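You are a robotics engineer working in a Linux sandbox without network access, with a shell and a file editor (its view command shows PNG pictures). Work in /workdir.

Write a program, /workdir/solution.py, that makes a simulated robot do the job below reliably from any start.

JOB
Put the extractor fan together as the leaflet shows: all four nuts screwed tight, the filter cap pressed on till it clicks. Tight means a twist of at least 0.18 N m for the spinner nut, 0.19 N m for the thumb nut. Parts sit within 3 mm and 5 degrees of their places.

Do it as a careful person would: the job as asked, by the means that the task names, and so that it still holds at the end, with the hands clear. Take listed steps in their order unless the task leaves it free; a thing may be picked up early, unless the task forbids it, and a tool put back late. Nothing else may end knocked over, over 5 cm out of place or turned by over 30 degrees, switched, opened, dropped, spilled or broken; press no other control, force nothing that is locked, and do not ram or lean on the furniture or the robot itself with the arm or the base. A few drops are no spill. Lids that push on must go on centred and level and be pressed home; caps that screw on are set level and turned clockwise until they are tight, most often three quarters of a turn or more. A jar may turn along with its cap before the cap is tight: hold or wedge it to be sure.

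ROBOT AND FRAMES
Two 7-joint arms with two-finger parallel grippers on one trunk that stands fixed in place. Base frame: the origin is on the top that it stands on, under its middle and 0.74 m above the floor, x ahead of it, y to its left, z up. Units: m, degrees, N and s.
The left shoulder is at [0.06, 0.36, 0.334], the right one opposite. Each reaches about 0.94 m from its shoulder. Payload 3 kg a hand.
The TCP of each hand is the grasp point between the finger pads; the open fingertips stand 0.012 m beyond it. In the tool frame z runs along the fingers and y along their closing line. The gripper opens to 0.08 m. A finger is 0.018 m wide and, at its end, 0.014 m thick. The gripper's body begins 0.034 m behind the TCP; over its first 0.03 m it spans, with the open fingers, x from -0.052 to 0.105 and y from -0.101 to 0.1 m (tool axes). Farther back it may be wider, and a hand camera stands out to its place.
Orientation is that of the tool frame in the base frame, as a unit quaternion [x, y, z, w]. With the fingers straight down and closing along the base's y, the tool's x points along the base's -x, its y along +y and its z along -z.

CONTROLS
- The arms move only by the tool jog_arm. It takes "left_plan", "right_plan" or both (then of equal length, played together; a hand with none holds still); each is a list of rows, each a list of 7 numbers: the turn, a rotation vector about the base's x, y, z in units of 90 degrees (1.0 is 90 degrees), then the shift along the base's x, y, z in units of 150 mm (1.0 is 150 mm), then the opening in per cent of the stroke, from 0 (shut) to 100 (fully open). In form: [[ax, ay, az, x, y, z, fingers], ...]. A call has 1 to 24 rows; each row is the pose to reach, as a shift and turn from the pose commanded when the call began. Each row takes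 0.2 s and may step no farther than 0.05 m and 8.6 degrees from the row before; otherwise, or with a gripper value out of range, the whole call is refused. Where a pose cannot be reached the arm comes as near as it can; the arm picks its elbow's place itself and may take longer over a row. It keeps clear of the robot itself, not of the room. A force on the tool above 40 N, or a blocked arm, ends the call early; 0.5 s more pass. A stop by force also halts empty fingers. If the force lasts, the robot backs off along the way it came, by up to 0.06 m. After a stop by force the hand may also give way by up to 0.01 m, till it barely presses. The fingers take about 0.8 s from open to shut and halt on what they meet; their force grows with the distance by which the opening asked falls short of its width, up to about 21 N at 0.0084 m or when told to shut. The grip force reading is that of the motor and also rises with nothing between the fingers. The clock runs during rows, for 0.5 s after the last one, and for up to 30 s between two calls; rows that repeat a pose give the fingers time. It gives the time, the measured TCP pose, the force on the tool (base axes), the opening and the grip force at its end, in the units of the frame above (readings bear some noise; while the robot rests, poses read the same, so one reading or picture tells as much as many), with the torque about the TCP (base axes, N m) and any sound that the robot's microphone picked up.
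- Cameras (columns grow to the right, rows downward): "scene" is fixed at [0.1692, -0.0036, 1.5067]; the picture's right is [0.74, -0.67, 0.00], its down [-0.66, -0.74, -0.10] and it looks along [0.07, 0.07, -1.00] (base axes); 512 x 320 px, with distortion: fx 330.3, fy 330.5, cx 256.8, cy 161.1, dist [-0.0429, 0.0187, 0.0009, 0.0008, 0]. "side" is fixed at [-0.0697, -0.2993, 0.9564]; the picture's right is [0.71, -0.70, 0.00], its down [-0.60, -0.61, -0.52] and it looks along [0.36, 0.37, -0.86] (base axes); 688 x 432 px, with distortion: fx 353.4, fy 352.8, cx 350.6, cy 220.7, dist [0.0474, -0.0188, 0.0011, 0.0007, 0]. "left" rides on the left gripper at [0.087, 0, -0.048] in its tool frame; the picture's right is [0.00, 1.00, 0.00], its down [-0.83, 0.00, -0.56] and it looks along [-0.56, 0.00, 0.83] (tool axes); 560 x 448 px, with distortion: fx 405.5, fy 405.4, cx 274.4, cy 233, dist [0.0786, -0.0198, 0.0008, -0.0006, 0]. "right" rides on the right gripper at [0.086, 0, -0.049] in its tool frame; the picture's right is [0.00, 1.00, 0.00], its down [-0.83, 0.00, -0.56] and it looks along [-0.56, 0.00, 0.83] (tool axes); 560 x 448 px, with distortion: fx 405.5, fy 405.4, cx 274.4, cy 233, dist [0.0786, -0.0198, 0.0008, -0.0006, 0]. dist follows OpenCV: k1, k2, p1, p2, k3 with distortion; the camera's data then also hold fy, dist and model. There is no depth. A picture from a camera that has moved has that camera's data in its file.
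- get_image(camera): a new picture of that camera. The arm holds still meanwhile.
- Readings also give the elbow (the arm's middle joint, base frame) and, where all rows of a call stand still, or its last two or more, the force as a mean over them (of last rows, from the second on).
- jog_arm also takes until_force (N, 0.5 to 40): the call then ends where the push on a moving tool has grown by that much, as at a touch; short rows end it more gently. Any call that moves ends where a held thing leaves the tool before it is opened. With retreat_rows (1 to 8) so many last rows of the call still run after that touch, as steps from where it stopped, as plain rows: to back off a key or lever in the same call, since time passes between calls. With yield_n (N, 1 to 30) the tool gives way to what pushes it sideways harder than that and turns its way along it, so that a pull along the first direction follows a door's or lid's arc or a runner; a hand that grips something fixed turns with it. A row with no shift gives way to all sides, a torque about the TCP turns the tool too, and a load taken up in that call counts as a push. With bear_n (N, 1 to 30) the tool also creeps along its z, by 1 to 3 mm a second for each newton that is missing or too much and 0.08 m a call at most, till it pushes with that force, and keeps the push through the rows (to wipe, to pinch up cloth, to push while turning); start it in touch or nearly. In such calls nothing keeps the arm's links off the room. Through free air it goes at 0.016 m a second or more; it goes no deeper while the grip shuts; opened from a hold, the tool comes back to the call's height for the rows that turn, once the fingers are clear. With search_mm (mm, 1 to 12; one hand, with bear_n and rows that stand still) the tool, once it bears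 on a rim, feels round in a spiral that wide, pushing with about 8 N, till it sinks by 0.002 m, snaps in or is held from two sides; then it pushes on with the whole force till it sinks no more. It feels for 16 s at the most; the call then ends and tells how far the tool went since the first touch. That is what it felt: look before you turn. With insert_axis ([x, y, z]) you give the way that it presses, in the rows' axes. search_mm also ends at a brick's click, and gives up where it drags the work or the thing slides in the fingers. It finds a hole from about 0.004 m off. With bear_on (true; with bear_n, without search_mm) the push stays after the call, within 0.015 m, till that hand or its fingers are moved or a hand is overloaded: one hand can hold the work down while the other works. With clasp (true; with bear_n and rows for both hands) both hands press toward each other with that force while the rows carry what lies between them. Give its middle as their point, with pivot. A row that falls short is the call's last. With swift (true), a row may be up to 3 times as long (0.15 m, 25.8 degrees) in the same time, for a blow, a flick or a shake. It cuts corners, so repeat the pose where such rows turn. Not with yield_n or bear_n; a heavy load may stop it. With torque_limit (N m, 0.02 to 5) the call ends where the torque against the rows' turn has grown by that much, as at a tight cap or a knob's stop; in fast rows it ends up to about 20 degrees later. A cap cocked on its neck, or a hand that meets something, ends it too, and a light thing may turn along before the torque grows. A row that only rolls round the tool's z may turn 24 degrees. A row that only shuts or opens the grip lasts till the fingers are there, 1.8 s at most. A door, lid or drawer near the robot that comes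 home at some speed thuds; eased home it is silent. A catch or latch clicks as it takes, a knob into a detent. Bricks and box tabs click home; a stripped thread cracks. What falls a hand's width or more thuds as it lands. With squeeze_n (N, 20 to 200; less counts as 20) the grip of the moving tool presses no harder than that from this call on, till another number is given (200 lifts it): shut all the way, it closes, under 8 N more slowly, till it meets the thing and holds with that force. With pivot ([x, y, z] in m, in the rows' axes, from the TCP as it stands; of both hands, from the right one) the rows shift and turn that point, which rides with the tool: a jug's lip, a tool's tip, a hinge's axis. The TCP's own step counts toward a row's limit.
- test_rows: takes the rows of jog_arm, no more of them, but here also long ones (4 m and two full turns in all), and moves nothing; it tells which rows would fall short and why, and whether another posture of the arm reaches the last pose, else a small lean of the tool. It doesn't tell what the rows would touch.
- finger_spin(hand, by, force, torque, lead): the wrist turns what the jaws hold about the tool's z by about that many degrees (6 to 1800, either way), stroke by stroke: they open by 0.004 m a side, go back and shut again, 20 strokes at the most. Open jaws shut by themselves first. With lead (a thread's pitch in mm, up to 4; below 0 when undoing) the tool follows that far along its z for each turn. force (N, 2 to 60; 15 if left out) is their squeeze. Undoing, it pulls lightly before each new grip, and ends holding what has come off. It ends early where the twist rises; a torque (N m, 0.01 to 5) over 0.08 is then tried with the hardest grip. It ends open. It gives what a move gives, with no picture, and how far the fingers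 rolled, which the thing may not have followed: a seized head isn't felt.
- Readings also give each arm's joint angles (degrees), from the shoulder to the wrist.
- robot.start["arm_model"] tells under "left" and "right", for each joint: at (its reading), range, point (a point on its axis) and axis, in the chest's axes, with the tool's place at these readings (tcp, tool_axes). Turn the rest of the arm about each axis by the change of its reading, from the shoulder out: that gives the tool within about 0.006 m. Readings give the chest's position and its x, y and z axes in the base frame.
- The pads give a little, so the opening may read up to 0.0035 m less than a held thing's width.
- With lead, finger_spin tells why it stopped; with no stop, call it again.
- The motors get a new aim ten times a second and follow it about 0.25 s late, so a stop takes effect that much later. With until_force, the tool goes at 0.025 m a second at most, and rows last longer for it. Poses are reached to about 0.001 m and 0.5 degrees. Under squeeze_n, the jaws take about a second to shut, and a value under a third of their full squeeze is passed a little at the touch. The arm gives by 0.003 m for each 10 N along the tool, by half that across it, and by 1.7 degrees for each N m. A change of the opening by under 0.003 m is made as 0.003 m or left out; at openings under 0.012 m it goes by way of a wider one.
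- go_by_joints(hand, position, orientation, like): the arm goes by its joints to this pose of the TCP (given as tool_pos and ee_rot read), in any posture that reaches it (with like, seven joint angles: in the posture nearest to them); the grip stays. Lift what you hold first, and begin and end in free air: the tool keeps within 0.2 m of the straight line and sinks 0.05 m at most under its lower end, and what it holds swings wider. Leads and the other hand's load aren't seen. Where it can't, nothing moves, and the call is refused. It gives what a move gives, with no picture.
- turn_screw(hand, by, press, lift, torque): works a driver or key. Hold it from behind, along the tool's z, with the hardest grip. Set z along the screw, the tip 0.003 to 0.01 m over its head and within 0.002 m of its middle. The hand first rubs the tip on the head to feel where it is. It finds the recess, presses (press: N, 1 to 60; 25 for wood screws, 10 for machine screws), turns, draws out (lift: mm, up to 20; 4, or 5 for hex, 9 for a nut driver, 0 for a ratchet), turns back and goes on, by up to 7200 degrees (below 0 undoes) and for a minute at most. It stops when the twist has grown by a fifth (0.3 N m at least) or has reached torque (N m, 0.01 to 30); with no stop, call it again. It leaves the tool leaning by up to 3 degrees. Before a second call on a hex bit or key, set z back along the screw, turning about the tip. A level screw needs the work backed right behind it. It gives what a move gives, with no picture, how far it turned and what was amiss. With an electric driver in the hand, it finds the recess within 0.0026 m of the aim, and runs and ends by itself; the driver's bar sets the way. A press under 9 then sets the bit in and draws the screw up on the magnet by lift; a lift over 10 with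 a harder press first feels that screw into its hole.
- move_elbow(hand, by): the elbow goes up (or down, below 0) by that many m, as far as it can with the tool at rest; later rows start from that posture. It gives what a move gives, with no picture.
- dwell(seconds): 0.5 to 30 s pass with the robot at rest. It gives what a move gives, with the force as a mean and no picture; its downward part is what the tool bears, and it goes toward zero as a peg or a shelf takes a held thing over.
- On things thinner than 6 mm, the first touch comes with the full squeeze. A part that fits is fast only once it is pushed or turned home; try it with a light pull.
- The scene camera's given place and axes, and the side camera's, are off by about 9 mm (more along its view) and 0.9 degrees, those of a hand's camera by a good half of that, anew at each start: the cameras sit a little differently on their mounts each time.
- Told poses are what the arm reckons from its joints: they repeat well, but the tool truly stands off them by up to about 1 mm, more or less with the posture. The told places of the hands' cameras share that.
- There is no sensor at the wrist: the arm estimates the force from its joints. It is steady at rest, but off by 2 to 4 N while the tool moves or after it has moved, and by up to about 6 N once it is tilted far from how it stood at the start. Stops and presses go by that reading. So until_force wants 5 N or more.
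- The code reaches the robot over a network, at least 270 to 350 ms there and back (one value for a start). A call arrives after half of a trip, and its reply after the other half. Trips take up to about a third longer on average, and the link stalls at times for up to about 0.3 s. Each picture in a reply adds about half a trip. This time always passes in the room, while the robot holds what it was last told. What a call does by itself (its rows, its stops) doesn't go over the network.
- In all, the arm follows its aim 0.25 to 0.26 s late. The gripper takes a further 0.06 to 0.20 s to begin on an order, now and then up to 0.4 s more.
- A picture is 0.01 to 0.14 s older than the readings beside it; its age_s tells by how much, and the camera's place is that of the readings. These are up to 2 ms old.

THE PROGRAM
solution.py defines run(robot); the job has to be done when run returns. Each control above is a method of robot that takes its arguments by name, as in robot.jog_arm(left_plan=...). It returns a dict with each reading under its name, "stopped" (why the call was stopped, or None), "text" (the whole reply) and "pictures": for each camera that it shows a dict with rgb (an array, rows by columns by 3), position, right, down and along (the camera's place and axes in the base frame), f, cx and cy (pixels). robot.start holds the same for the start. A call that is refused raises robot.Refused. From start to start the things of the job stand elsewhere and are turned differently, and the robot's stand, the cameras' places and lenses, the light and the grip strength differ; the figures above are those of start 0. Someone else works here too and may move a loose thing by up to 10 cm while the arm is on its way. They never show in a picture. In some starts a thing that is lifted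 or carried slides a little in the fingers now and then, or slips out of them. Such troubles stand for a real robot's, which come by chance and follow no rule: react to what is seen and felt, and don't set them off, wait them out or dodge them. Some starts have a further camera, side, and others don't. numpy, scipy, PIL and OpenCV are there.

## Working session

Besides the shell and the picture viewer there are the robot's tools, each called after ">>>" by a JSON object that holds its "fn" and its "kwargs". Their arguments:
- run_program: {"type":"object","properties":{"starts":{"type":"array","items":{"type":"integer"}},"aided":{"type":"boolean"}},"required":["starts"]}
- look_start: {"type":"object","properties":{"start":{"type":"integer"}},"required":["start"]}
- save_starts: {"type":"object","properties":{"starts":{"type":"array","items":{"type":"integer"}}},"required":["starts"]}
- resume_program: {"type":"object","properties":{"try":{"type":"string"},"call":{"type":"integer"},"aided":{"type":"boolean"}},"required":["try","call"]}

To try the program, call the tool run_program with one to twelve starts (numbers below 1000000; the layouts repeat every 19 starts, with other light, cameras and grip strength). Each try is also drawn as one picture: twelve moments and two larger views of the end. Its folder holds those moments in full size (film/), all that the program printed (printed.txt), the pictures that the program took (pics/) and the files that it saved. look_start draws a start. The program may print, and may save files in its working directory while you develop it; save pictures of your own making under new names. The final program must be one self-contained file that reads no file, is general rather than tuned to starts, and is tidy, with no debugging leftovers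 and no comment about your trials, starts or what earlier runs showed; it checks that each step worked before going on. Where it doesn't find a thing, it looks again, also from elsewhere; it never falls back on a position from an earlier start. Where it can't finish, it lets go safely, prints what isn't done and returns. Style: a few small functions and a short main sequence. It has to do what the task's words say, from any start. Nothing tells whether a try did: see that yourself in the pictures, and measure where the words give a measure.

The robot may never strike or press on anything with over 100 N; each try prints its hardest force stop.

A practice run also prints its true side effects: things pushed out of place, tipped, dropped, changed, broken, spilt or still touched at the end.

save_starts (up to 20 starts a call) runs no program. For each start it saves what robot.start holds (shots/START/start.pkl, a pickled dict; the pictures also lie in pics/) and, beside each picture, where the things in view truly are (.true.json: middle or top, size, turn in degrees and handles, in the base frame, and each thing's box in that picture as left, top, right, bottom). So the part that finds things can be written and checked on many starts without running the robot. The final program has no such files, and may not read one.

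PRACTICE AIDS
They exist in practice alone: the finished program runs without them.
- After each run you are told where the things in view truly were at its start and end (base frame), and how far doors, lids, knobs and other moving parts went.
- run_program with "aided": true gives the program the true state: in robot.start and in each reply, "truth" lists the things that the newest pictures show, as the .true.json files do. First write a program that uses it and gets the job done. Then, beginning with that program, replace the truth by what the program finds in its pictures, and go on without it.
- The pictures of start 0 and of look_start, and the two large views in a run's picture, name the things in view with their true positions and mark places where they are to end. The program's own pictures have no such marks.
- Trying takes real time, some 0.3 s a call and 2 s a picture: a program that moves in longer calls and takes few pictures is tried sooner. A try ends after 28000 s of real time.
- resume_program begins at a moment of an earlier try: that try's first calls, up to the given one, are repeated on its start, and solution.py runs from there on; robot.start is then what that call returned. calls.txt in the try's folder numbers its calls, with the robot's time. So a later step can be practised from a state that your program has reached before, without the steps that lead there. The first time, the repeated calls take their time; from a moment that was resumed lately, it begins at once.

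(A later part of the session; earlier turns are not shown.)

View /workdir/runs/044_start128/film.png

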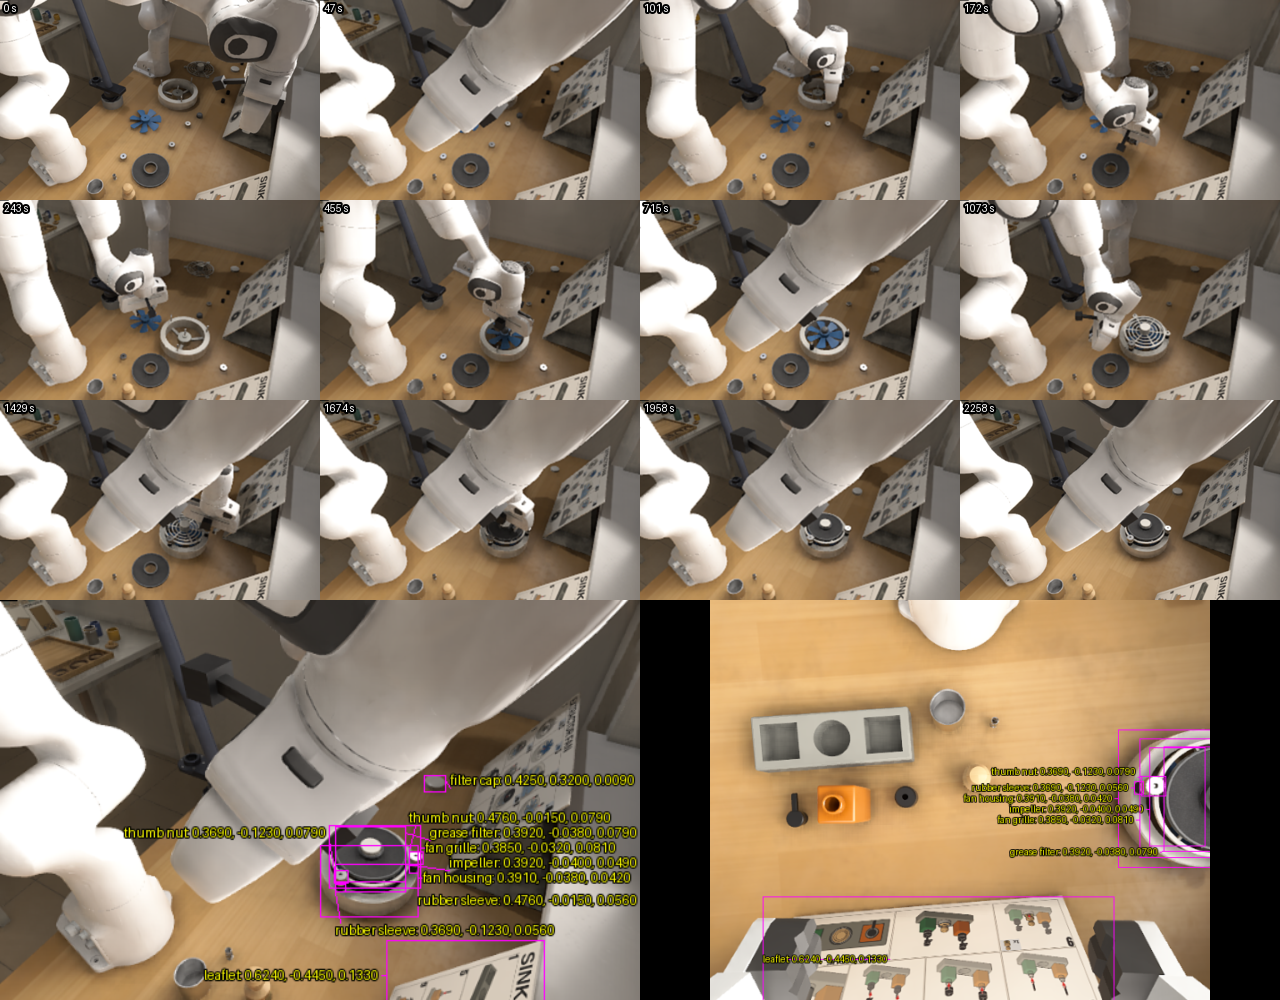

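```bash
cd /workdir; cat src/c_find.py; ls runs/044_start128/pics | tail -150 | head -100
```

```text
# ---------------------------------------------------------------- finding parts

def band(image, inner, outer):
    """The mean of a table map over a ring round each cell."""
    size = int(outer / CELL) + 2
    rho = np.hypot(*np.mgrid[-size:size + 1, -size:size + 1]) * CELL
    ring = np.clip(np.minimum(outer - rho, rho - inner + (inner == 0)) / CELL + 0.5, 0, 1)
    return cv2.filter2D(image, -1, (ring / ring.sum()).astype(np.float32))


def greyness(tint):
    return np.clip(tint / 0.3 - 0.3, 0, 1)


def peaks(scores, least):
    """The cells of a table map's peaks, the highest first."""
    cells = np.argwhere((scores > least) & (scores == ndimage.maximum_filter(scores, 21)))
    return sorted(map(tuple, cells), key=lambda cell: -scores[cell])


def lumps(views, bare):
    """Places on once bare wood where the pictures agree that something small stands or lies."""
    total = seen = 0
    for view in views:
        tint, _, clear = view.from_above(0.012)
        grey, whole = greyness(tint), band(clear, 0, 0.026) > 0.9
        total, seen = total + whole * (band(grey, 0, 0.009) - band(grey, 0.018, 0.026)), seen + whole
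    return [TABLE[cell] for cell in peaks(bare * total / (seen + 0.2), 0.55)]


def likeness(view, name):
    """A table map of how much each place looks like the middle of such a part."""
    _, _, outer, _, top, *_ = KINDS[name].edged[0]
    tint, light, clear = view.from_above(top * {"sleeve": 0.5, "spinner nut": 0.75}.get(name, 1))
    grey = greyness(tint)

    def mean(image, near, far):
        return band(image * clear, near, far) / np.maximum(band(clear, near, far), 0.01)

    if name == "impeller":
        blue = np.clip(tint / 0.3 - 2.7, 0, 1)
        tests = [mean(blue, 0, .02), (mean(blue, .055, .068) - mean(blue, .072, .085)) / 0.45,
                 0.6 + mean(light, .007, .012) - mean(light, 0, .003)]
    elif name == "housing":
        tests = [mean(grey, .080, .096) - 0.7 * mean(grey, .100, .112), 1]
    elif name == "grille":
        tests = [mean(grey, 0, .010), (mean(grey, .074, .079) - mean(grey, .082, .088)) / 0.65,
                 2 - 2 * np.abs(mean(grey, .03, .072) - 0.4) / 0.6]
    elif name == "filter":
        tests = [mean(grey, .030, .068) - mean(grey, .071, .082), 2 - 2 * mean(grey, 0, .012)]
    else:
        face = mean(light, .005, outer - .002)
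        hole, dark = face - mean(light, 0, .002), mean(light, outer + .008, outer + .016) - face
        uneven = np.sqrt(np.abs(mean(light ** 2, 0, outer - .004) - mean(light, 0, outer - .004) ** 2))
        tests = [mean(grey, outer / 2, outer - .001) - mean(grey, outer + .002, outer + .008)]
        tests += {"thumb nut": [hole / 0.4, 1.4 - dark / 0.4], "sleeve": [dark / 0.7],
                  "spinner nut": [2.5 - uneven / 0.1, 2 - dark / 0.3],
                  "cap": [2.2 - uneven / 0.07, 0.4 - dark / 0.4]}[name]
    seen = band(clear, 0, outer + .006) > (0.6 if outer > 0.05 else 0.9)
    return tests[0] * np.prod([np.clip(test, 0, 1) for test in tests[1:]], axis=0) * seen


def sightings(views, name):
    """Pairs of a score and a part of this kind that the pictures seem to show on the table, the best first."""
    maps = np.array([likeness(view, name) for view in views])
    best, found = maps.max(0), []
    for cell in peaks(best, 0.4)[:10]:
        showing = [view for view, scores in zip(views, maps) if scores[cell] > 0.6 * best[cell]]
        thing = Thing(name, TABLE[cell])
        found.append((best[cell] * stand(thing, showing), thing))
    return sorted(found, key=lambda pair: -pair[0])


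def apart(thing, others):
    """Whether the thing stands beside the others, and so is not just a hub or a lug of theirs."""
    hubs = [other.to_base([tube.x, tube.y, 0])[:2] for other in others for tube in other.tubes]
    return (all(np.linalg.norm(thing.xy - other.xy) > thing.radius + other.radius - 0.02 for other in others)
            and all(np.linalg.norm(thing.xy - hub) > 0.015 for hub in hubs))


def identify(views, names, known=()):
    """The parts on the table, other than the known ones, that best fit the pictures: at most one for each name."""
    pairs = [pair for name in dict.fromkeys(names) for pair in sightings(views, name)]
    wanted, things = list(names), []
    for score, thing in sorted(pairs, key=lambda pair: (pair[1].radius < 0.05, -pair[0])):
        if score > 0.25 and thing.name in wanted and apart(thing, [*known, *things]):
            wanted.remove(thing.name)
            things.append(thing)
    return things


def with_fallen(parts, names, spots, fan):
    """The parts, less small ones that are at none of the spots, and with missing small ones at the spots left over."""
    parts = [part for part in parts if not part.small or any(np.linalg.norm(part.xy - spot) < 0.02 for spot in spots)]
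    for name in (Counter(names) - Counter(part.name for part in parts)).elements():
        guesses = [Thing(name, spot) for spot in spots]
        parts += [guess for guess in guesses if guess.small and apart(guess, [fan, *parts])][:1]
    return parts


def tipped_postures(thing, view, blockers):
    """The likeliest few of the ways in which the part may have come to rest after a fall."""
    for tilt in np.radians(TILTS[thing.name]):
        z = max(radius * np.sin(tilt) - height * np.cos(tilt) for *_, outer, bottom, top, bevel in thing.tubes
                for radius, height in ((outer, bottom), (outer, top - bevel), (outer - bevel, top)))
        ways = np.radians(range(0, 360, 15 if thing.small else 30))
        guesses = [Thing(thing.name, [*thing.middle[:2], z, *polar(tilt, way), thing.pose[5]]) for way in ways]
        yield from sorted(guesses, key=lambda guess: -view.seek(guess, blockers))[:4 if thing.small else 2]


def locate(thing, view, blockers, turning=True):
    """Measures how the thing stands, even if it has been moved or has tipped; gives its support there."""
    doubt = 0.07 if thing.small else 0.2
    best = stand(thing, [view], blockers, turning) - doubt * thing.tipped
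    if best < 0.48:
        upright = deepcopy(thing)
        upright.pose[2:5] = 0
        view.seek(upright, blockers)
        for guess in [upright, *tipped_postures(thing, view, blockers)]:
            fit = stand(guess, [view], blockers, turning) - doubt * guess.tipped
            if fit > max(best + 0.03, 0.3) and (guess is upright or guess.tilt > 8 or guess.pose[2] > 0.008):
                best, thing.pose = fit, guess.pose
    return best


def rise_of(seat, fan, view):
    """How far above this seat the picture shows such a part on its pin; None if it shows none there."""
    guesses = [Thing(seat.name, seat.pose + [0, 0, rise, 0, 0, 0])
               for rise in np.arange(0, seat.slide, 0.003)]
    scores = [refine(guess, [view], [.0002, .0002, .003, 0, 0, .003], [fan], reach=4) for guess in guesses]
    best = guesses[np.argmax(scores)]
    bare, covered = agreement(fan, [view], [], 1.5), agreement(fan, [view], [best], 1.5)
    shows_through = (bare.sum() - covered.sum() + 2) / (len(bare) - len(covered) + 4)
    return best.pose[2] - seat.pose[2] if max(scores) > 0.16 + 0.7 * shows_through else None


def turn_in_hand(thing, view):
    """The turn, in degrees, of a held part that may have slid down or round in the fingers."""
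    guesses = [Thing(thing.name, thing.pose + [0, 0, -sink, 0, 0, np.radians(turn)])
               for sink, turn in product((0, 0.004), range(-8, 9, 2))]
    best = max(guesses, key=lambda guess: refine(guess, [view], [.001, .001, .003, 0, 0, .02], reach=12))
    return np.degrees(best.pose[5])


def calibrate(camera, views, marks):
    """Finds the error of the camera's mount with which its pictures agree about where the marks are."""
    names, places = [mark.name for mark in marks], np.array([mark.xy for mark in marks])
    for reach in (0.03, 0.004):
        seen = []
        for view in views:
            for thing in identify([view], names):
                misses = np.linalg.norm(places - thing.xy, axis=1) + (np.array(names) != thing.name)
                if misses.min() < reach:
                    top = thing.edged[0].top
                    seen.append((view, misses.argmin(), top, view.project(lift(thing.xy, top))))
        if len(seen) < len(views):
            raise Mishap("too few parts in sight to calibrate a camera by")

        def misfit(guess):
            camera.error, spots = guess[:6], guess[6:].reshape(-1, 2)
            pixels = [view.project(lift(spots[k], top)) - pixel for view, k, top, pixel in seen]
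            return np.r_[np.ravel(pixels), camera.error / 0.03, (spots - places).ravel() / 0.03]

        best = least_squares(misfit, np.r_[camera.error, places.ravel()], loss="soft_l1", f_scale=0.5, x_scale=1e-3).x
        camera.error, places = best[:6], best[6:].reshape(-1, 2)
607_left.json
607_left.png
609_left.json
609_left.png
611_left.json
611_left.png
613_right.json
613_right.png
615_right.json
615_right.png
617_right.json
617_right.png
619_right.json
619_right.png
624_left.json
624_left.png
625_left.json
625_left.png
636_left.json
636_left.png
638_left.json
638_left.png
640_left.json
640_left.png
642_left.json
642_left.png
644_left.json
644_left.png
646_right.json
646_right.png
648_right.json
648_right.png
650_right.json
650_right.png
652_right.json
652_right.png
656_left.json
656_left.png
657_left.json
657_left.png
668_left.json
668_left.png
670_left.json
670_left.png
672_left.json
672_left.png
674_left.json
674_left.png
676_left.json
676_left.png
678_right.json
678_right.png
680_right.json
680_right.png
682_right.json
682_right.png
684_right.json
684_right.png
688_left.json
688_left.png
689_left.json
689_left.png
699_left.json
699_left.png
701_left.json
701_left.png
703_left.json
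703_left.png
706_left.json
706_left.png
708_left.json
708_left.png
710_right.json
710_right.png
712_right.json
712_right.png
714_right.json
714_right.png
716_right.json
716_right.png
720_left.json
720_left.png
721_left.json
721_left.png
731_left.json
731_left.png
733_left.json
733_left.png
735_left.json
735_left.png
737_left.json
737_left.png
739_left.json
739_left.png
741_right.json
741_right.png
743_right.json
743_right.png
745_right.json
745_right.png
```

```bash
cd /workdir; sed -n 480,690p runs/044_start128/calls.txt | awk '{printf "%s %s %s | ", $1,$2,$4} END {print ""}'; cat src/e_arm.py
```

```text
480 1496.5 finger_spin | 481 1497.8 jog_arm | 482 1503.3 jog_arm | 483 1504.4 jog_arm | 484 1505.7 jog_arm | 485 1507.5 go_by_joints | 486 1508.0 get_image | 487 1511.3 jog_arm | 488 1514.7 jog_arm | 489 1516.2 jog_arm | 490 1518.3 jog_arm | 491 1589.7 finger_spin | 492 1591.0 jog_arm | 493 1594.3 jog_arm | 494 1596.0 jog_arm | 495 1597.3 jog_arm | 496 1604.2 jog_arm | 497 1605.5 jog_arm | 498 1608.8 jog_arm | 499 1610.6 jog_arm | 500 1612.5 jog_arm | 501 1613.8 jog_arm | 502 1617.9 jog_arm | 503 1619.2 jog_arm | 504 1621.1 jog_arm | 505 1622.4 jog_arm | 506 1626.3 jog_arm | 507 1627.8 jog_arm | 508 1629.6 jog_arm | 509 1630.9 jog_arm | 510 1635.0 jog_arm | 511 1637.0 jog_arm | 512 1638.9 jog_arm | 513 1640.4 jog_arm | 514 1641.5 jog_arm | 515 1642.8 jog_arm | 516 1644.9 go_by_joints | 517 1645.3 get_image | 518 1647.7 test_rows | 519 1648.2 test_rows | 520 1651.3 jog_arm | 521 1651.7 get_image | 522 1653.2 jog_arm | 523 1653.6 get_image | 524 1654.9 jog_arm | 525 1658.2 jog_arm | 526 1660.2 jog_arm | 527 1661.7 jog_arm | 528 1662.1 test_rows | 529 1666.2 jog_arm | 530 1666.6 get_image | 531 1668.2 jog_arm | 532 1672.7 jog_arm | 533 1674.2 jog_arm | 534 1675.4 jog_arm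 | 535 1675.8 get_image | 536 1677.3 test_rows | 537 1677.8 test_rows | 538 1683.5 jog_arm | 539 1683.9 get_image | 540 1685.4 jog_arm | 541 1685.7 get_image | 542 1687.0 jog_arm | 543 1690.3 jog_arm | 544 1692.5 jog_arm | 545 1693.9 jog_arm | 546 1694.3 test_rows | 547 1698.5 jog_arm | 548 1703.4 jog_arm | 549 1705.5 go_by_joints | 550 1708.2 jog_arm | 551 1708.5 get_image | 552 1711.5 jog_arm | 553 1712.1 get_image | 554 1714.9 jog_arm | 555 1715.3 get_image | 556 1719.7 jog_arm | 557 1720.0 get_image | 558 1723.0 jog_arm | 559 1723.4 get_image | 560 1726.9 jog_arm | 561 1727.3 get_image | 562 1729.2 jog_arm | 563 1729.6 get_image | 564 1732.3 jog_arm | 565 1732.7 get_image | 566 1735.8 jog_arm | 567 1736.2 get_image | 568 1755.7 test_rows | 569 1761.6 jog_arm | 570 1763.9 jog_arm | 571 1764.3 get_image | 572 1765.3 get_image | 573 1767.7 jog_arm | 574 1768.8 jog_arm | 575 1772.7 jog_arm | 576 1775.5 jog_arm | 577 1776.6 jog_arm | 578 1778.5 jog_arm | 579 1779.8 jog_arm | 580 1782.0 go_by_joints | 581 1787.3 jog_arm | 582 1790.0 jog_arm | 583 1790.4 get_image | 584 1793.4 jog_arm | 585 1793.8 get_image | 586 1796.7 jog_arm | 587 1797.1 get_image | 588 1801.4 jog_arm | 589 1801.8 get_image | 590 1804.7 jog_arm | 591 1805.1 get_image | 592 1808.7 jog_arm | 593 1809.0 get_image | 594 1811.1 jog_arm | 595 1811.5 get_image | 596 1814.0 jog_arm | 597 1814.4 get_image | 598 1816.7 jog_arm | 599 1817.1 get_image | 600 1836.3 test_rows | 601 1842.7 jog_arm | 602 1845.1 jog_arm | 603 1845.4 get_image | 604 1846.4 get_image | 605 1849.0 jog_arm | 606 1850.0 jog_arm | 607 1853.9 jog_arm | 608 1856.8 jog_arm | 609 1857.9 jog_arm | 610 1859.8 jog_arm | 611 1861.9 jog_arm | 612 1867.2 jog_arm | 613 1869.1 jog_arm | 614 1869.5 get_image | 615 1873.1 jog_arm | 616 1873.5 get_image | 617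 1875.6 jog_arm | 618 1876.0 get_image | 619 1880.4 jog_arm | 620 1880.8 get_image | 621 1883.7 jog_arm | 622 1884.1 get_image | 623 1888.3 jog_arm | 624 1888.7 get_image | 625 1891.4 jog_arm | 626 1891.7 get_image | 627 1894.2 jog_arm | 628 1894.6 get_image | 629 1896.9 jog_arm | 630 1897.2 get_image | 631 1915.1 test_rows | 632 1920.9 jog_arm | 633 1923.2 jog_arm | 634 1923.6 get_image | 635 1924.6 get_image | 636 1927.0 jog_arm | 637 1928.1 jog_arm | 638 1932.0 jog_arm | 639 1933.2 jog_arm | 640 1934.3 jog_arm | 641 1936.0 jog_arm | 642 1938.0 jog_arm | 643 1943.3 jog_arm | 644 1946.0 jog_arm | 645 1946.3 get_image | 646 1950.0 jog_arm | 647 1950.4 get_image | 648 1952.5 jog_arm | 649 1952.9 get_image | 650 1957.9 jog_arm | 651 1958.3 get_image | 652 1961.2 jog_arm | 653 1961.6 get_image | 654 1965.8 jog_arm | 655 1966.2 get_image | 656 1968.9 jog_arm | 657 1969.2 get_image | 658 1971.7 jog_arm | 659 1972.1 get_image | 660 1975.2 jog_arm | 661 1975.6 get_image | 662 1993.2 test_rows | 663 1999.7 jog_arm | 664 2002.0 jog_arm | 665 2002.4 get_image | 666 2003.3 get_image | 667 2006.0 jog_arm | 668 2007.2 jog_arm | 669 2011.1 jog_arm | 670 2012.4 jog_arm | 671 2013.5 jog_arm | 672 2015.4 jog_arm | 673 2017.5 jog_arm | 674 2022.8 jog_arm | 675 2025.4 jog_arm | 676 2025.8 get_image | 677 2028.8 jog_arm | 678 2029.2 get_image | 679 2032.0 jog_arm | 680 2032.4 get_image | 681 2036.7 jog_arm | 682 2037.1 get_image | 683 2040.0 jog_arm | 684 2040.4 get_image | 685 2044.6 jog_arm | 686 2045.0 get_image | 687 2046.9 jog_arm | 688 2047.2 get_image | 689 2050.5 jog_arm | 690 2050.8 get_image | 


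# ---------------------------------------------------------------- the arms

def attitude(pose):
    """The tool's rotation: fingers down, the camera toward the pose's heading and raised by its pitch."""
    return Rotation.from_euler("ZXY", [pose[3], 180, pose[4]], degrees=True)


def raised(pose, by):
    return pose + [0, 0, by, 0, 0]


def opening_for(thing):
    return min(thing.kind.width + 0.018, 0.08)


def hand_points(opening):
    """Points on the outside of the fingers, the gripper's body, the camera and the wrist, in the tool's frame."""
    across = np.linspace(-.102, .102, 18)
    return np.array([(x, side * (opening / 2 + y), z) for side in (-1, 1) for x in (-.009, .009)
                     for y, z in ((.004, .012), (.014, .012), (.028, -.015))]
                    + [(x, y, -.034) for x in np.linspace(-.035, .035, 7) for y in across]
                    + [(x, y, -.06) for x in (-.052, .052) for y in across]
                    + [(x, y, -.034) for x in np.linspace(.047, .107, 6) for y in np.linspace(-.03, .03, 6)]
                    + [(*polar(.06, angle), z) for angle in np.arange(12) * np.pi / 6 for z in (-.12, -.2, -.3)])


class Arm:
    """One arm with its gripper and camera. A pose is x, y, z, heading and pitch."""

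    def __init__(self, robot, side):
        self.robot, self.side = robot, side
        self.sign = 1 if side == "left" else -1
        self.base, self.other_base = np.array([[0.06, 0.36 * self.sign], [0.06, -0.36 * self.sign]])
        self.mid_roll = -47 * self.sign
        self.heard_click = False
        self.read(robot.start)
        self.camera = Camera(robot.start["pictures"][side], self.pose[:3], self.rotation)
        self.asked = self.opening
        self.held = None

    def read(self, reply):
        self.reply = reply
        self.heard_click |= "snap" in reply.get("text", "")
        self.opening = reply[self.side + "_opening"]
        self.rotation = Rotation.from_quat(reply[self.side + "_ee_rot"])
        x, y, z = self.rotation.apply([1, 0, 0])
        self.pose = np.r_[reply[self.side + "_tool_pos"], np.degrees([np.arctan2(y, x), np.arcsin(z)])]

    def at(self, radius, azimuth, z, roll, pitch):
        """The pose at this distance and bearing from the arm's base. At roll 0 the camera looks outward."""
        return np.r_[self.base + polar(radius, np.radians(azimuth)), z, azimuth + 180 + roll, pitch]

    def bearings(self, pose):
        """The numbers with which `at` gives this pose."""
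        x, y = pose[:2] - self.base
        azimuth = np.degrees(np.arctan2(y, x))
        roll = (pose[3] - azimuth - self.mid_roll + 30) % 360 - 210 + self.mid_roll
        return np.array([np.hypot(x, y), azimuth, pose[2], roll, pose[4]])

    def bearing_of(self, place):
        """The distance and the bearing of this place from the arm's base."""
        return self.bearings(np.r_[place, 0, 0, 0])[:2]

    def swung(self, pose, degrees):
        """The pose, swung round the arm's base to the right."""
        return self.at(*self.bearings(pose) - [0, degrees, 0, 0, 0])

    def zone(self, near, far):
        """A table map of the places that lie so far from the arm's base."""
        return np.abs(distance_to(self.base) - (near + far) / 2) < (far - near) / 2

    def path(self, stops, step=0.04, turn=8):
        """Poses at most one step apart that sweep round the base from the present pose to each stop in turn."""
        poses, start = [], self.bearings(self.pose)
        for end in map(self.bearings, stops):
            out, azimuth, up, roll, pitch = end - start
            length = np.linalg.norm([out, np.radians(azimuth) * max(start[0], end[0]), up])
            count = int(max(length / step, np.hypot(azimuth + roll, pitch) / turn)) + 1
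            poses += [self.at(*point) for point in np.linspace(start, end, count + 1)[1:]]
            start = end
        return poses

    def rows(self, poses):
        return [np.r_[(attitude(pose) * self.rotation.inv()).as_rotvec() / (np.pi / 2),
                      (pose[:3] - self.pose[:3]) / 0.15] for pose in poses]

    def plan_of(self, rows):
        return {self.side + "_plan": [[*map(float, row), min(float(self.asked) / 0.0008, 100)] for row in rows]}

    def jog(self, rows, **options):
        self.read(self.robot.jog_arm(**self.plan_of(rows), **options))
        if self.held and (self.opening < self.held.kind.width / 2 or "left the tool" in self.reply["text"]):
            lost, self.held = self.held, None
            raise Mishap(f"the {lost.name} slipped out of the fingers")

    def reaches(self, stops):
        rows = self.rows(self.path(stops, step=0.15, turn=30))
        return "every row is in reach" in self.robot.test_rows(**self.plan_of(rows[-24:]))["text"]

    def go(self, *stops, step=0.04):
        """Moves through free air."""
        poses = self.path(stops, step)
        for chunk in (poses[first:first + 24] for first in range(0, len(poses), 24)):
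            self.jog(self.rows(chunk))
            if self.reply["stopped"] or np.linalg.norm(self.pose[:3] - chunk[-1][:3]) > 0.008:
                raise Mishap(f"the {self.side} arm did not get through: {self.reply['stopped']}")

    def go_by_joints(self, pose):
        """Goes to the pose with the elbow over the line from the base to the hand."""
        _, azimuth, _, roll, _ = self.bearings(pose) * -self.sign
        joints = self.reply[self.side + "_joint angles"]
        self.read(self.robot.go_by_joints(hand=self.side, position=pose[:3].tolist(),
                                          orientation=attitude(pose).as_quat().tolist(),
                                          like=[azimuth, 10, 0, joints[3], 0, joints[5], -roll]))

    def straighten(self):
        """Brings back an elbow that has drifted to one side."""
        if abs(self.reply[self.side + "_joint angles"][2]) > 25:
            with suppress(self.robot.Refused):
                self.go_by_joints(self.pose)

    def lower(self, pose):
        """Goes slowly down toward the pose; tells whether something stopped the hand."""
        height = self.pose[2] - pose[2] - 0.002
        poses = self.path([raised(pose, height)] * 2 + [pose], step=max(height / 15, 0.002))
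        self.jog(self.rows(poses[-24:]), until_force=8)
        return bool(self.reply["stopped"])

    def bear(self, force, **options):
        self.jog(np.zeros((2 if options else 10, 6)), bear_n=force, **options)

    def grip(self, opening):
        self.asked = opening
        self.jog(np.zeros((1, 6)))

    def close_on(self, thing):
        self.grip(0)
        play = 0.007 * (thing.tilt > 60)
        if not -0.005 - play < self.opening - thing.kind.width < 0.003 + play:
            self.grip(opening_for(thing))
            raise Mishap(f"the fingers did not close on the {thing.name}")

    def wind_to(self, roll):
        """Rolls the hand, where it stands, to so many degrees from the middle of its range."""
        self.go(self.at(*self.bearings(self.pose)[:3], self.mid_roll + roll, 0))

    def spin(self, nut):
        """Screws down the nut between the fingers for a while; tells whether it has come to its seat.
        It is first turned back a little, since only a twist that rises is felt."""
        self.wind_to(40)
        self.read(self.robot.finger_spin(hand=self.side, by=1700, lead=LEAD, torque=SEATED_TORQUE))
        seated = "rose to the torque" in (self.reply["stopped"] or "")
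        self.grip(opening_for(nut))
        self.wind_to(0)
        return seated

    def stroke(self, nut, by, step, **options):
        """Turns the nut clockwise with the hardest grip; gives whether the stroke ended early, and that grip."""
        self.wind_to(by / 2)
        self.close_on(nut)
        self.jog([[0, 0, -turn / 90, 0, 0, 0] for turn in range(step, by + 1, step)], **options)
        outcome = self.reply["stopped"], self.reply[self.side + "_finger_force"]
        self.grip(opening_for(nut))
        return outcome

    def tighten(self, nut):
        """Turns a seated nut on, well past the twist that is asked, since its reading is unsteady. Fingers that
        slide round the nut before that get quick strokes, in which they hold better."""
        stopped, squeeze = self.stroke(nut, by=60, step=3, torque_limit=AMPLE_TORQUE)
        for _ in range(4 if squeeze < WEAK_GRIP else 0 if stopped else 1):
            self.stroke(nut, by=120, step=24)

    def let_go(self, thing):
        self.held = None
        self.grip(opening_for(thing))
        self.go(raised(self.pose, 0.07))
        self.straighten()

    def look(self):
        """Takes a picture, and checks in it how a held part that fits only one way round is turned."""
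        view = View(self.camera, self.robot.get_image(camera=self.side)["pictures"][self.side], self.opening)
        if self.held and self.held.keyed:
            self.twist = turn_in_hand(self.carried(self.pose), view) - self.pose[3]
        return view

    def hold(self, thing):
        """Notes how the thing lies in the hand; the fingers have pushed it to the middle between them."""
        self.held, self.offset = thing, self.rotation.inv().apply(thing.pose[:3] - self.pose[:3]) * [1, 0, 1]
        self.twist = np.degrees(thing.pose[5]) - self.pose[3]
        self.taken_at, self.level = 5 * round(self.pose[4] / 5), thing.righting(*self.pose[3:])
        self.stays_lying = thing.lying and self.level == self.taken_at

    def carried(self, pose):
        """The held thing, upright, with the hand in this pose."""
        foot = pose[:3] + attitude(pose).apply(self.offset)
        return Thing(self.held.name, [*foot, 0, 0, np.radians(pose[3] + self.twist)])

    def aim(self, thing, pose):
        """The pose, turned about like the given one, in which the held thing stands where this one does."""
        pose = pose.copy()
        if thing.keyed and thing.pose[2] > 0:
            pose[3] += (np.degrees(thing.pose[5]) - self.twist - pose[3] + 60) % 120 - 60
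        pose[:3] = thing.pose[:3] - attitude(pose).apply(self.offset)
        return pose

    def outline(self, pose):
        """Points on the outside of the hand and of what it holds."""
        points = hand_points(max(self.asked, self.opening))
        if self.held:
            rings = polar(np.linspace(0, self.held.radius, 9)[:, None], np.arange(48) * np.pi / 24).reshape(-1, 2)
            points = np.vstack([points, self.offset + attitude([0, 0, 0, 0, self.level]).inv().apply(lift(rings, 0))])
        return pose[:3] + attitude(pose).apply(points)
```

```bash
cd /workdir; ls runs/044_start128/pics | grep png | tail -95 | tr '\n' ' '; cat dev/off.py; cat dev/t44.py; cat dev/build.sh; cat dev/mkres.py
```

```text
431_left.png 438_left.png 445_left.png 458_left.png 471_left.png 503_left.png 507_left.png 509_left.png 516_left.png 523_left.png 536_left.png 568_left.png 572_left.png 574_left.png 581_left.png 587_left.png 591_left.png 593_left.png 603_left.png 605_left.png 607_left.png 609_left.png 611_left.png 613_right.png 615_right.png 617_right.png 619_right.png 624_left.png 625_left.png 636_left.png 638_left.png 640_left.png 642_left.png 644_left.png 646_right.png 648_right.png 650_right.png 652_right.png 656_left.png 657_left.png 668_left.png 670_left.png 672_left.png 674_left.png 676_left.png 678_right.png 680_right.png 682_right.png 684_right.png 688_left.png 689_left.png 699_left.png 701_left.png 703_left.png 706_left.png 708_left.png 710_right.png 712_right.png 714_right.png 716_right.png 720_left.png 721_left.png 731_left.png 733_left.png 735_left.png 737_left.png 739_left.png 741_right.png 743_right.png 745_right.png 747_right.png 752_left.png 753_left.png 763_left.png 765_left.png 767_left.png 769_left.png 771_left.png 773_right.png 775_right.png 777_right.png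 779_right.png 783_left.png 784_left.png 795_left.png 797_left.png 799_left.png 801_left.png 803_left.png 805_right.png 807_right.png 809_right.png 811_right.png 815_left.png 816_left.png import sys,json,glob,os,pickle
sys.path.insert(0,'/workdir/dev')
for f in sorted(glob.glob('/workdir/src/*.py')): exec(compile(open(f).read(),f,'exec'))
from mont import mont
from lay import things as _th
np.set_printoptions(precision=4,suppress=True,linewidth=170)
NAME={'fan housing':'housing','impeller':'impeller','rubber sleeve':'sleeve','fan grille':'grille','grease filter':'filter','spinner nut':'spinner nut','thumb nut':'thumb nut','filter cap':'cap'}
def true_things(start):
    os.chdir('/workdir'); out=[]
    for t in _th(start%19):
        if t['name'] in NAME:
            n=NAME[t['name']]; c=np.array(t['centre'][:2]); a=np.radians(t['yaw']+90)
            if n=='grille': c=c-polar(0.0095,a)
            out.append(Thing(n,[*c,0,0,0,a]))
    return out
class Cam:
    def __init__(s):
        A=Rotation.from_matrix(np.array([[0,1,0],[-.829,0,-.559],[-.559,0,.829]]).T); s.tool=A.inv(); s.tcp=A.inv().apply([-0.087,0,0.048]); s.error=np.zeros(6); s.wood=-0.55
def load(f,cam,opening=0.08):
    j=json.load(open(f[:-4]+'.json')); j['rgb']=cv2.imread(f)[...,::-1].copy(); j['position']=np.array(j['position']); v=View(cam,j,opening); v.name=f; return v
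def views_of(d,cams=None):
    cams=cams or {'left':Cam(),'right':Cam()}
    return [load(f,cams[f[:-4].split('_')[-1]]) for f in sorted(glob.glob(d+'/pics/*.png')) if '/000_' not in f and f[:-4].split('_')[-1] in cams],cams
def draw(v,things,s=1,blockers=(),crop=None):
    im=cv2.resize(np.ascontiguousarray(v.shot['rgb'][...,::-1]),None,fx=s,fy=s,interpolation=cv2.INTER_CUBIC)
    for t in things:
        l,n,o,w=v.match(t,1.5,blockers)
        if len(l):
            for u,k,oo in zip(v.project(t.to_base(l)),w,o): cv2.circle(im,tuple(int(q) for q in np.round(((u+.5)*s-.5)*16)),10 if s<3 else 20,(0,255,0) if k>.3 and abs(oo)<1 else (0,0,255),-1,cv2.LINE_AA,4)
    if crop:
        t=things[0]; u=v.project(t.to_base([0,0,t.edged[0][5]*.7]))*s; h=crop*s//2
        im=cv2.getRectSubPix(im,(2*h,2*h),(float(round(u[0]))+.5,float(round(u[1]))+.5))
    return im
class logged:
    "views of a logged run by call number, loaded on demand"
    def __init__(s,d):
        F=[f for f in sorted(glob.glob(d+'/pics/*.png'),key=lambda f:int(os.path.basename(f).split('_')[0])) if '/000_' not in f]
        E=pickle.load(open(d+'/views.pkl','rb')); s.E={e['n']:(e,f) for e,f in zip(E,F[-len(E):])}; s.cams={}
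        for e in E:
            c=Cam(); c.error,c.wood,c.tcp,c.tool=e['error'],e['wood'],e['tcp'],Rotation.from_quat(e['tool']); s.cams[e['side']]=c
    def keys(s): return list(s.E)
    def __getitem__(s,n):
        e,f=s.E[n]; v=load(f,s.cams[e['side']],e['opening']); v.e=e; return v
def true_fan(v):
    "the fan as the truth has it, with the parts that are seated; and the parts that are on it but not seated"
    T=v.e['truth']; h=[t for t in T if t['name']=='fan housing'][0]; a=np.radians(h['yaw']+90)
    fan=Thing('housing',[*h['centre'][:2],0,0,0,a]); on=[]
    for t in T:
        n=NAME.get(t['name'])
        if n and n!='housing':
            for k in range(KINDS[n].count):
                s=fan.seat_for(n,k); dz=t['foot_top_z'][0]-s.pose[2]
                if np.linalg.norm(s.xy-t['centre'][:2])<(0.012 if n=='grille' else 0.005) and -0.002<dz<0.008: on.append((n,k,dz))
    return fan,on
def fan_of(v,skip=None):
    fan,on=true_fan(v)
    for n,k,dz in on:
        if (n,k)!=skip and dz<0.002: fan.take_in(fan.seat_for(n,k))
    return fan
def held_of(v): return [Thing(*v.e['held'])] if v.e['held'] else []
exec(open('/workdir/dev/off.py').read())
class Rb: start=pickle.load(open('/workdir/shots/0/start.pkl','rb'))
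s='029_start68'
V=logged(f'runs/{s}'); K=V.keys(); views=[V[k] for k in K[:9]]
job=Job(Rb); job.look_round=lambda:views; job.calibrate_cameras=lambda v:None; job.survey()
ys=np.arange(0.12,-0.13,-0.02); print('    ',' '.join(f'{y*100:3.0f}' for y in ys))
for x in np.arange(0.68,0.55,-0.02):
    row=''
    for y in ys:
        g=job.grips(Thing('thumb nut',[x,y]),job.arms,[])
        row+=' '+('  X' if not g else f'{int(g[0][1][4]):3d}')
    print(f'{x:.2f}'+row)
print([(a.side,a.bearings(p).round(2)) for a,p in job.grips(Thing('thumb nut',[.625,.038]),job.arms,[])[:6]])
#!/bin/bash
cd /workdir; cat src/*.py > solution.py; [ "$1" = final ] || cat dev/log.py >> solution.py; python3 -c "import ast;ast.parse(open('solution.py').read())"; wc -l solution.py
"usage: mkres.py run call [stop after n fits] -> appends a hook to solution.py that rebuilds the job's state"
import sys,pickle,numpy as np
E=pickle.load(open(f'/workdir/runs/{sys.argv[1]}/views.pkl','rb')); n=int(sys.argv[2]); k=int(sys.argv[3]) if len(sys.argv)>3 else 99
P=[e for e in E if e['n']<=n]; e=P[-1]; nxt=[x for x in E if x['n']>n][0]
cams={x['side']:(x['error'].tolist(),float(x['wood'])) for x in E}
open('/workdir/solution.py','a').write(f'''

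def _restore(s,r,robot):
    for a in s.arms: a.camera.error,a.camera.wood=np.array({cams}[a.side][0]),{cams}[a.side][1]
    s.fan=Thing('housing',{nxt['fan'].tolist()})
    while len(s.wanted)>{len(nxt['wanted'])}: s.fan.take_in(s.next_seat()); s.wanted.pop(0)
    s.bench=Thing('housing',{nxt['bench'].tolist()}); s.bench.bulk.append(Tube(0,0,0,s.bench.radius+0.005,0,KINDS['cap'].pin))
    s.stop_at=len(s.wanted)-{k}
_wrap(Job,'__init__',_restore)
Job.calibrate_cameras=lambda s,v:0
_su=Job.set_up
Job.set_up=lambda s,again: _su(s,again) if len(s.wanted)==11 else 0
_wrap(Job,'fit',lambda s,r,again: len(s.wanted)<=s.stop_at and s.wanted.clear())
_run2=run
class _R:
    def __init__(s,r):
        s.r=r; s.Refused=r.Refused; s.start=dict(r.dwell(seconds=0.5)); s.start['pictures']={{c:r.get_image(camera=c)['pictures'][c] for c in ('left','right')}}
    def __getattr__(s,k): return getattr(s.r,k)
def run(robot): _run2(_R(robot))
''')
```

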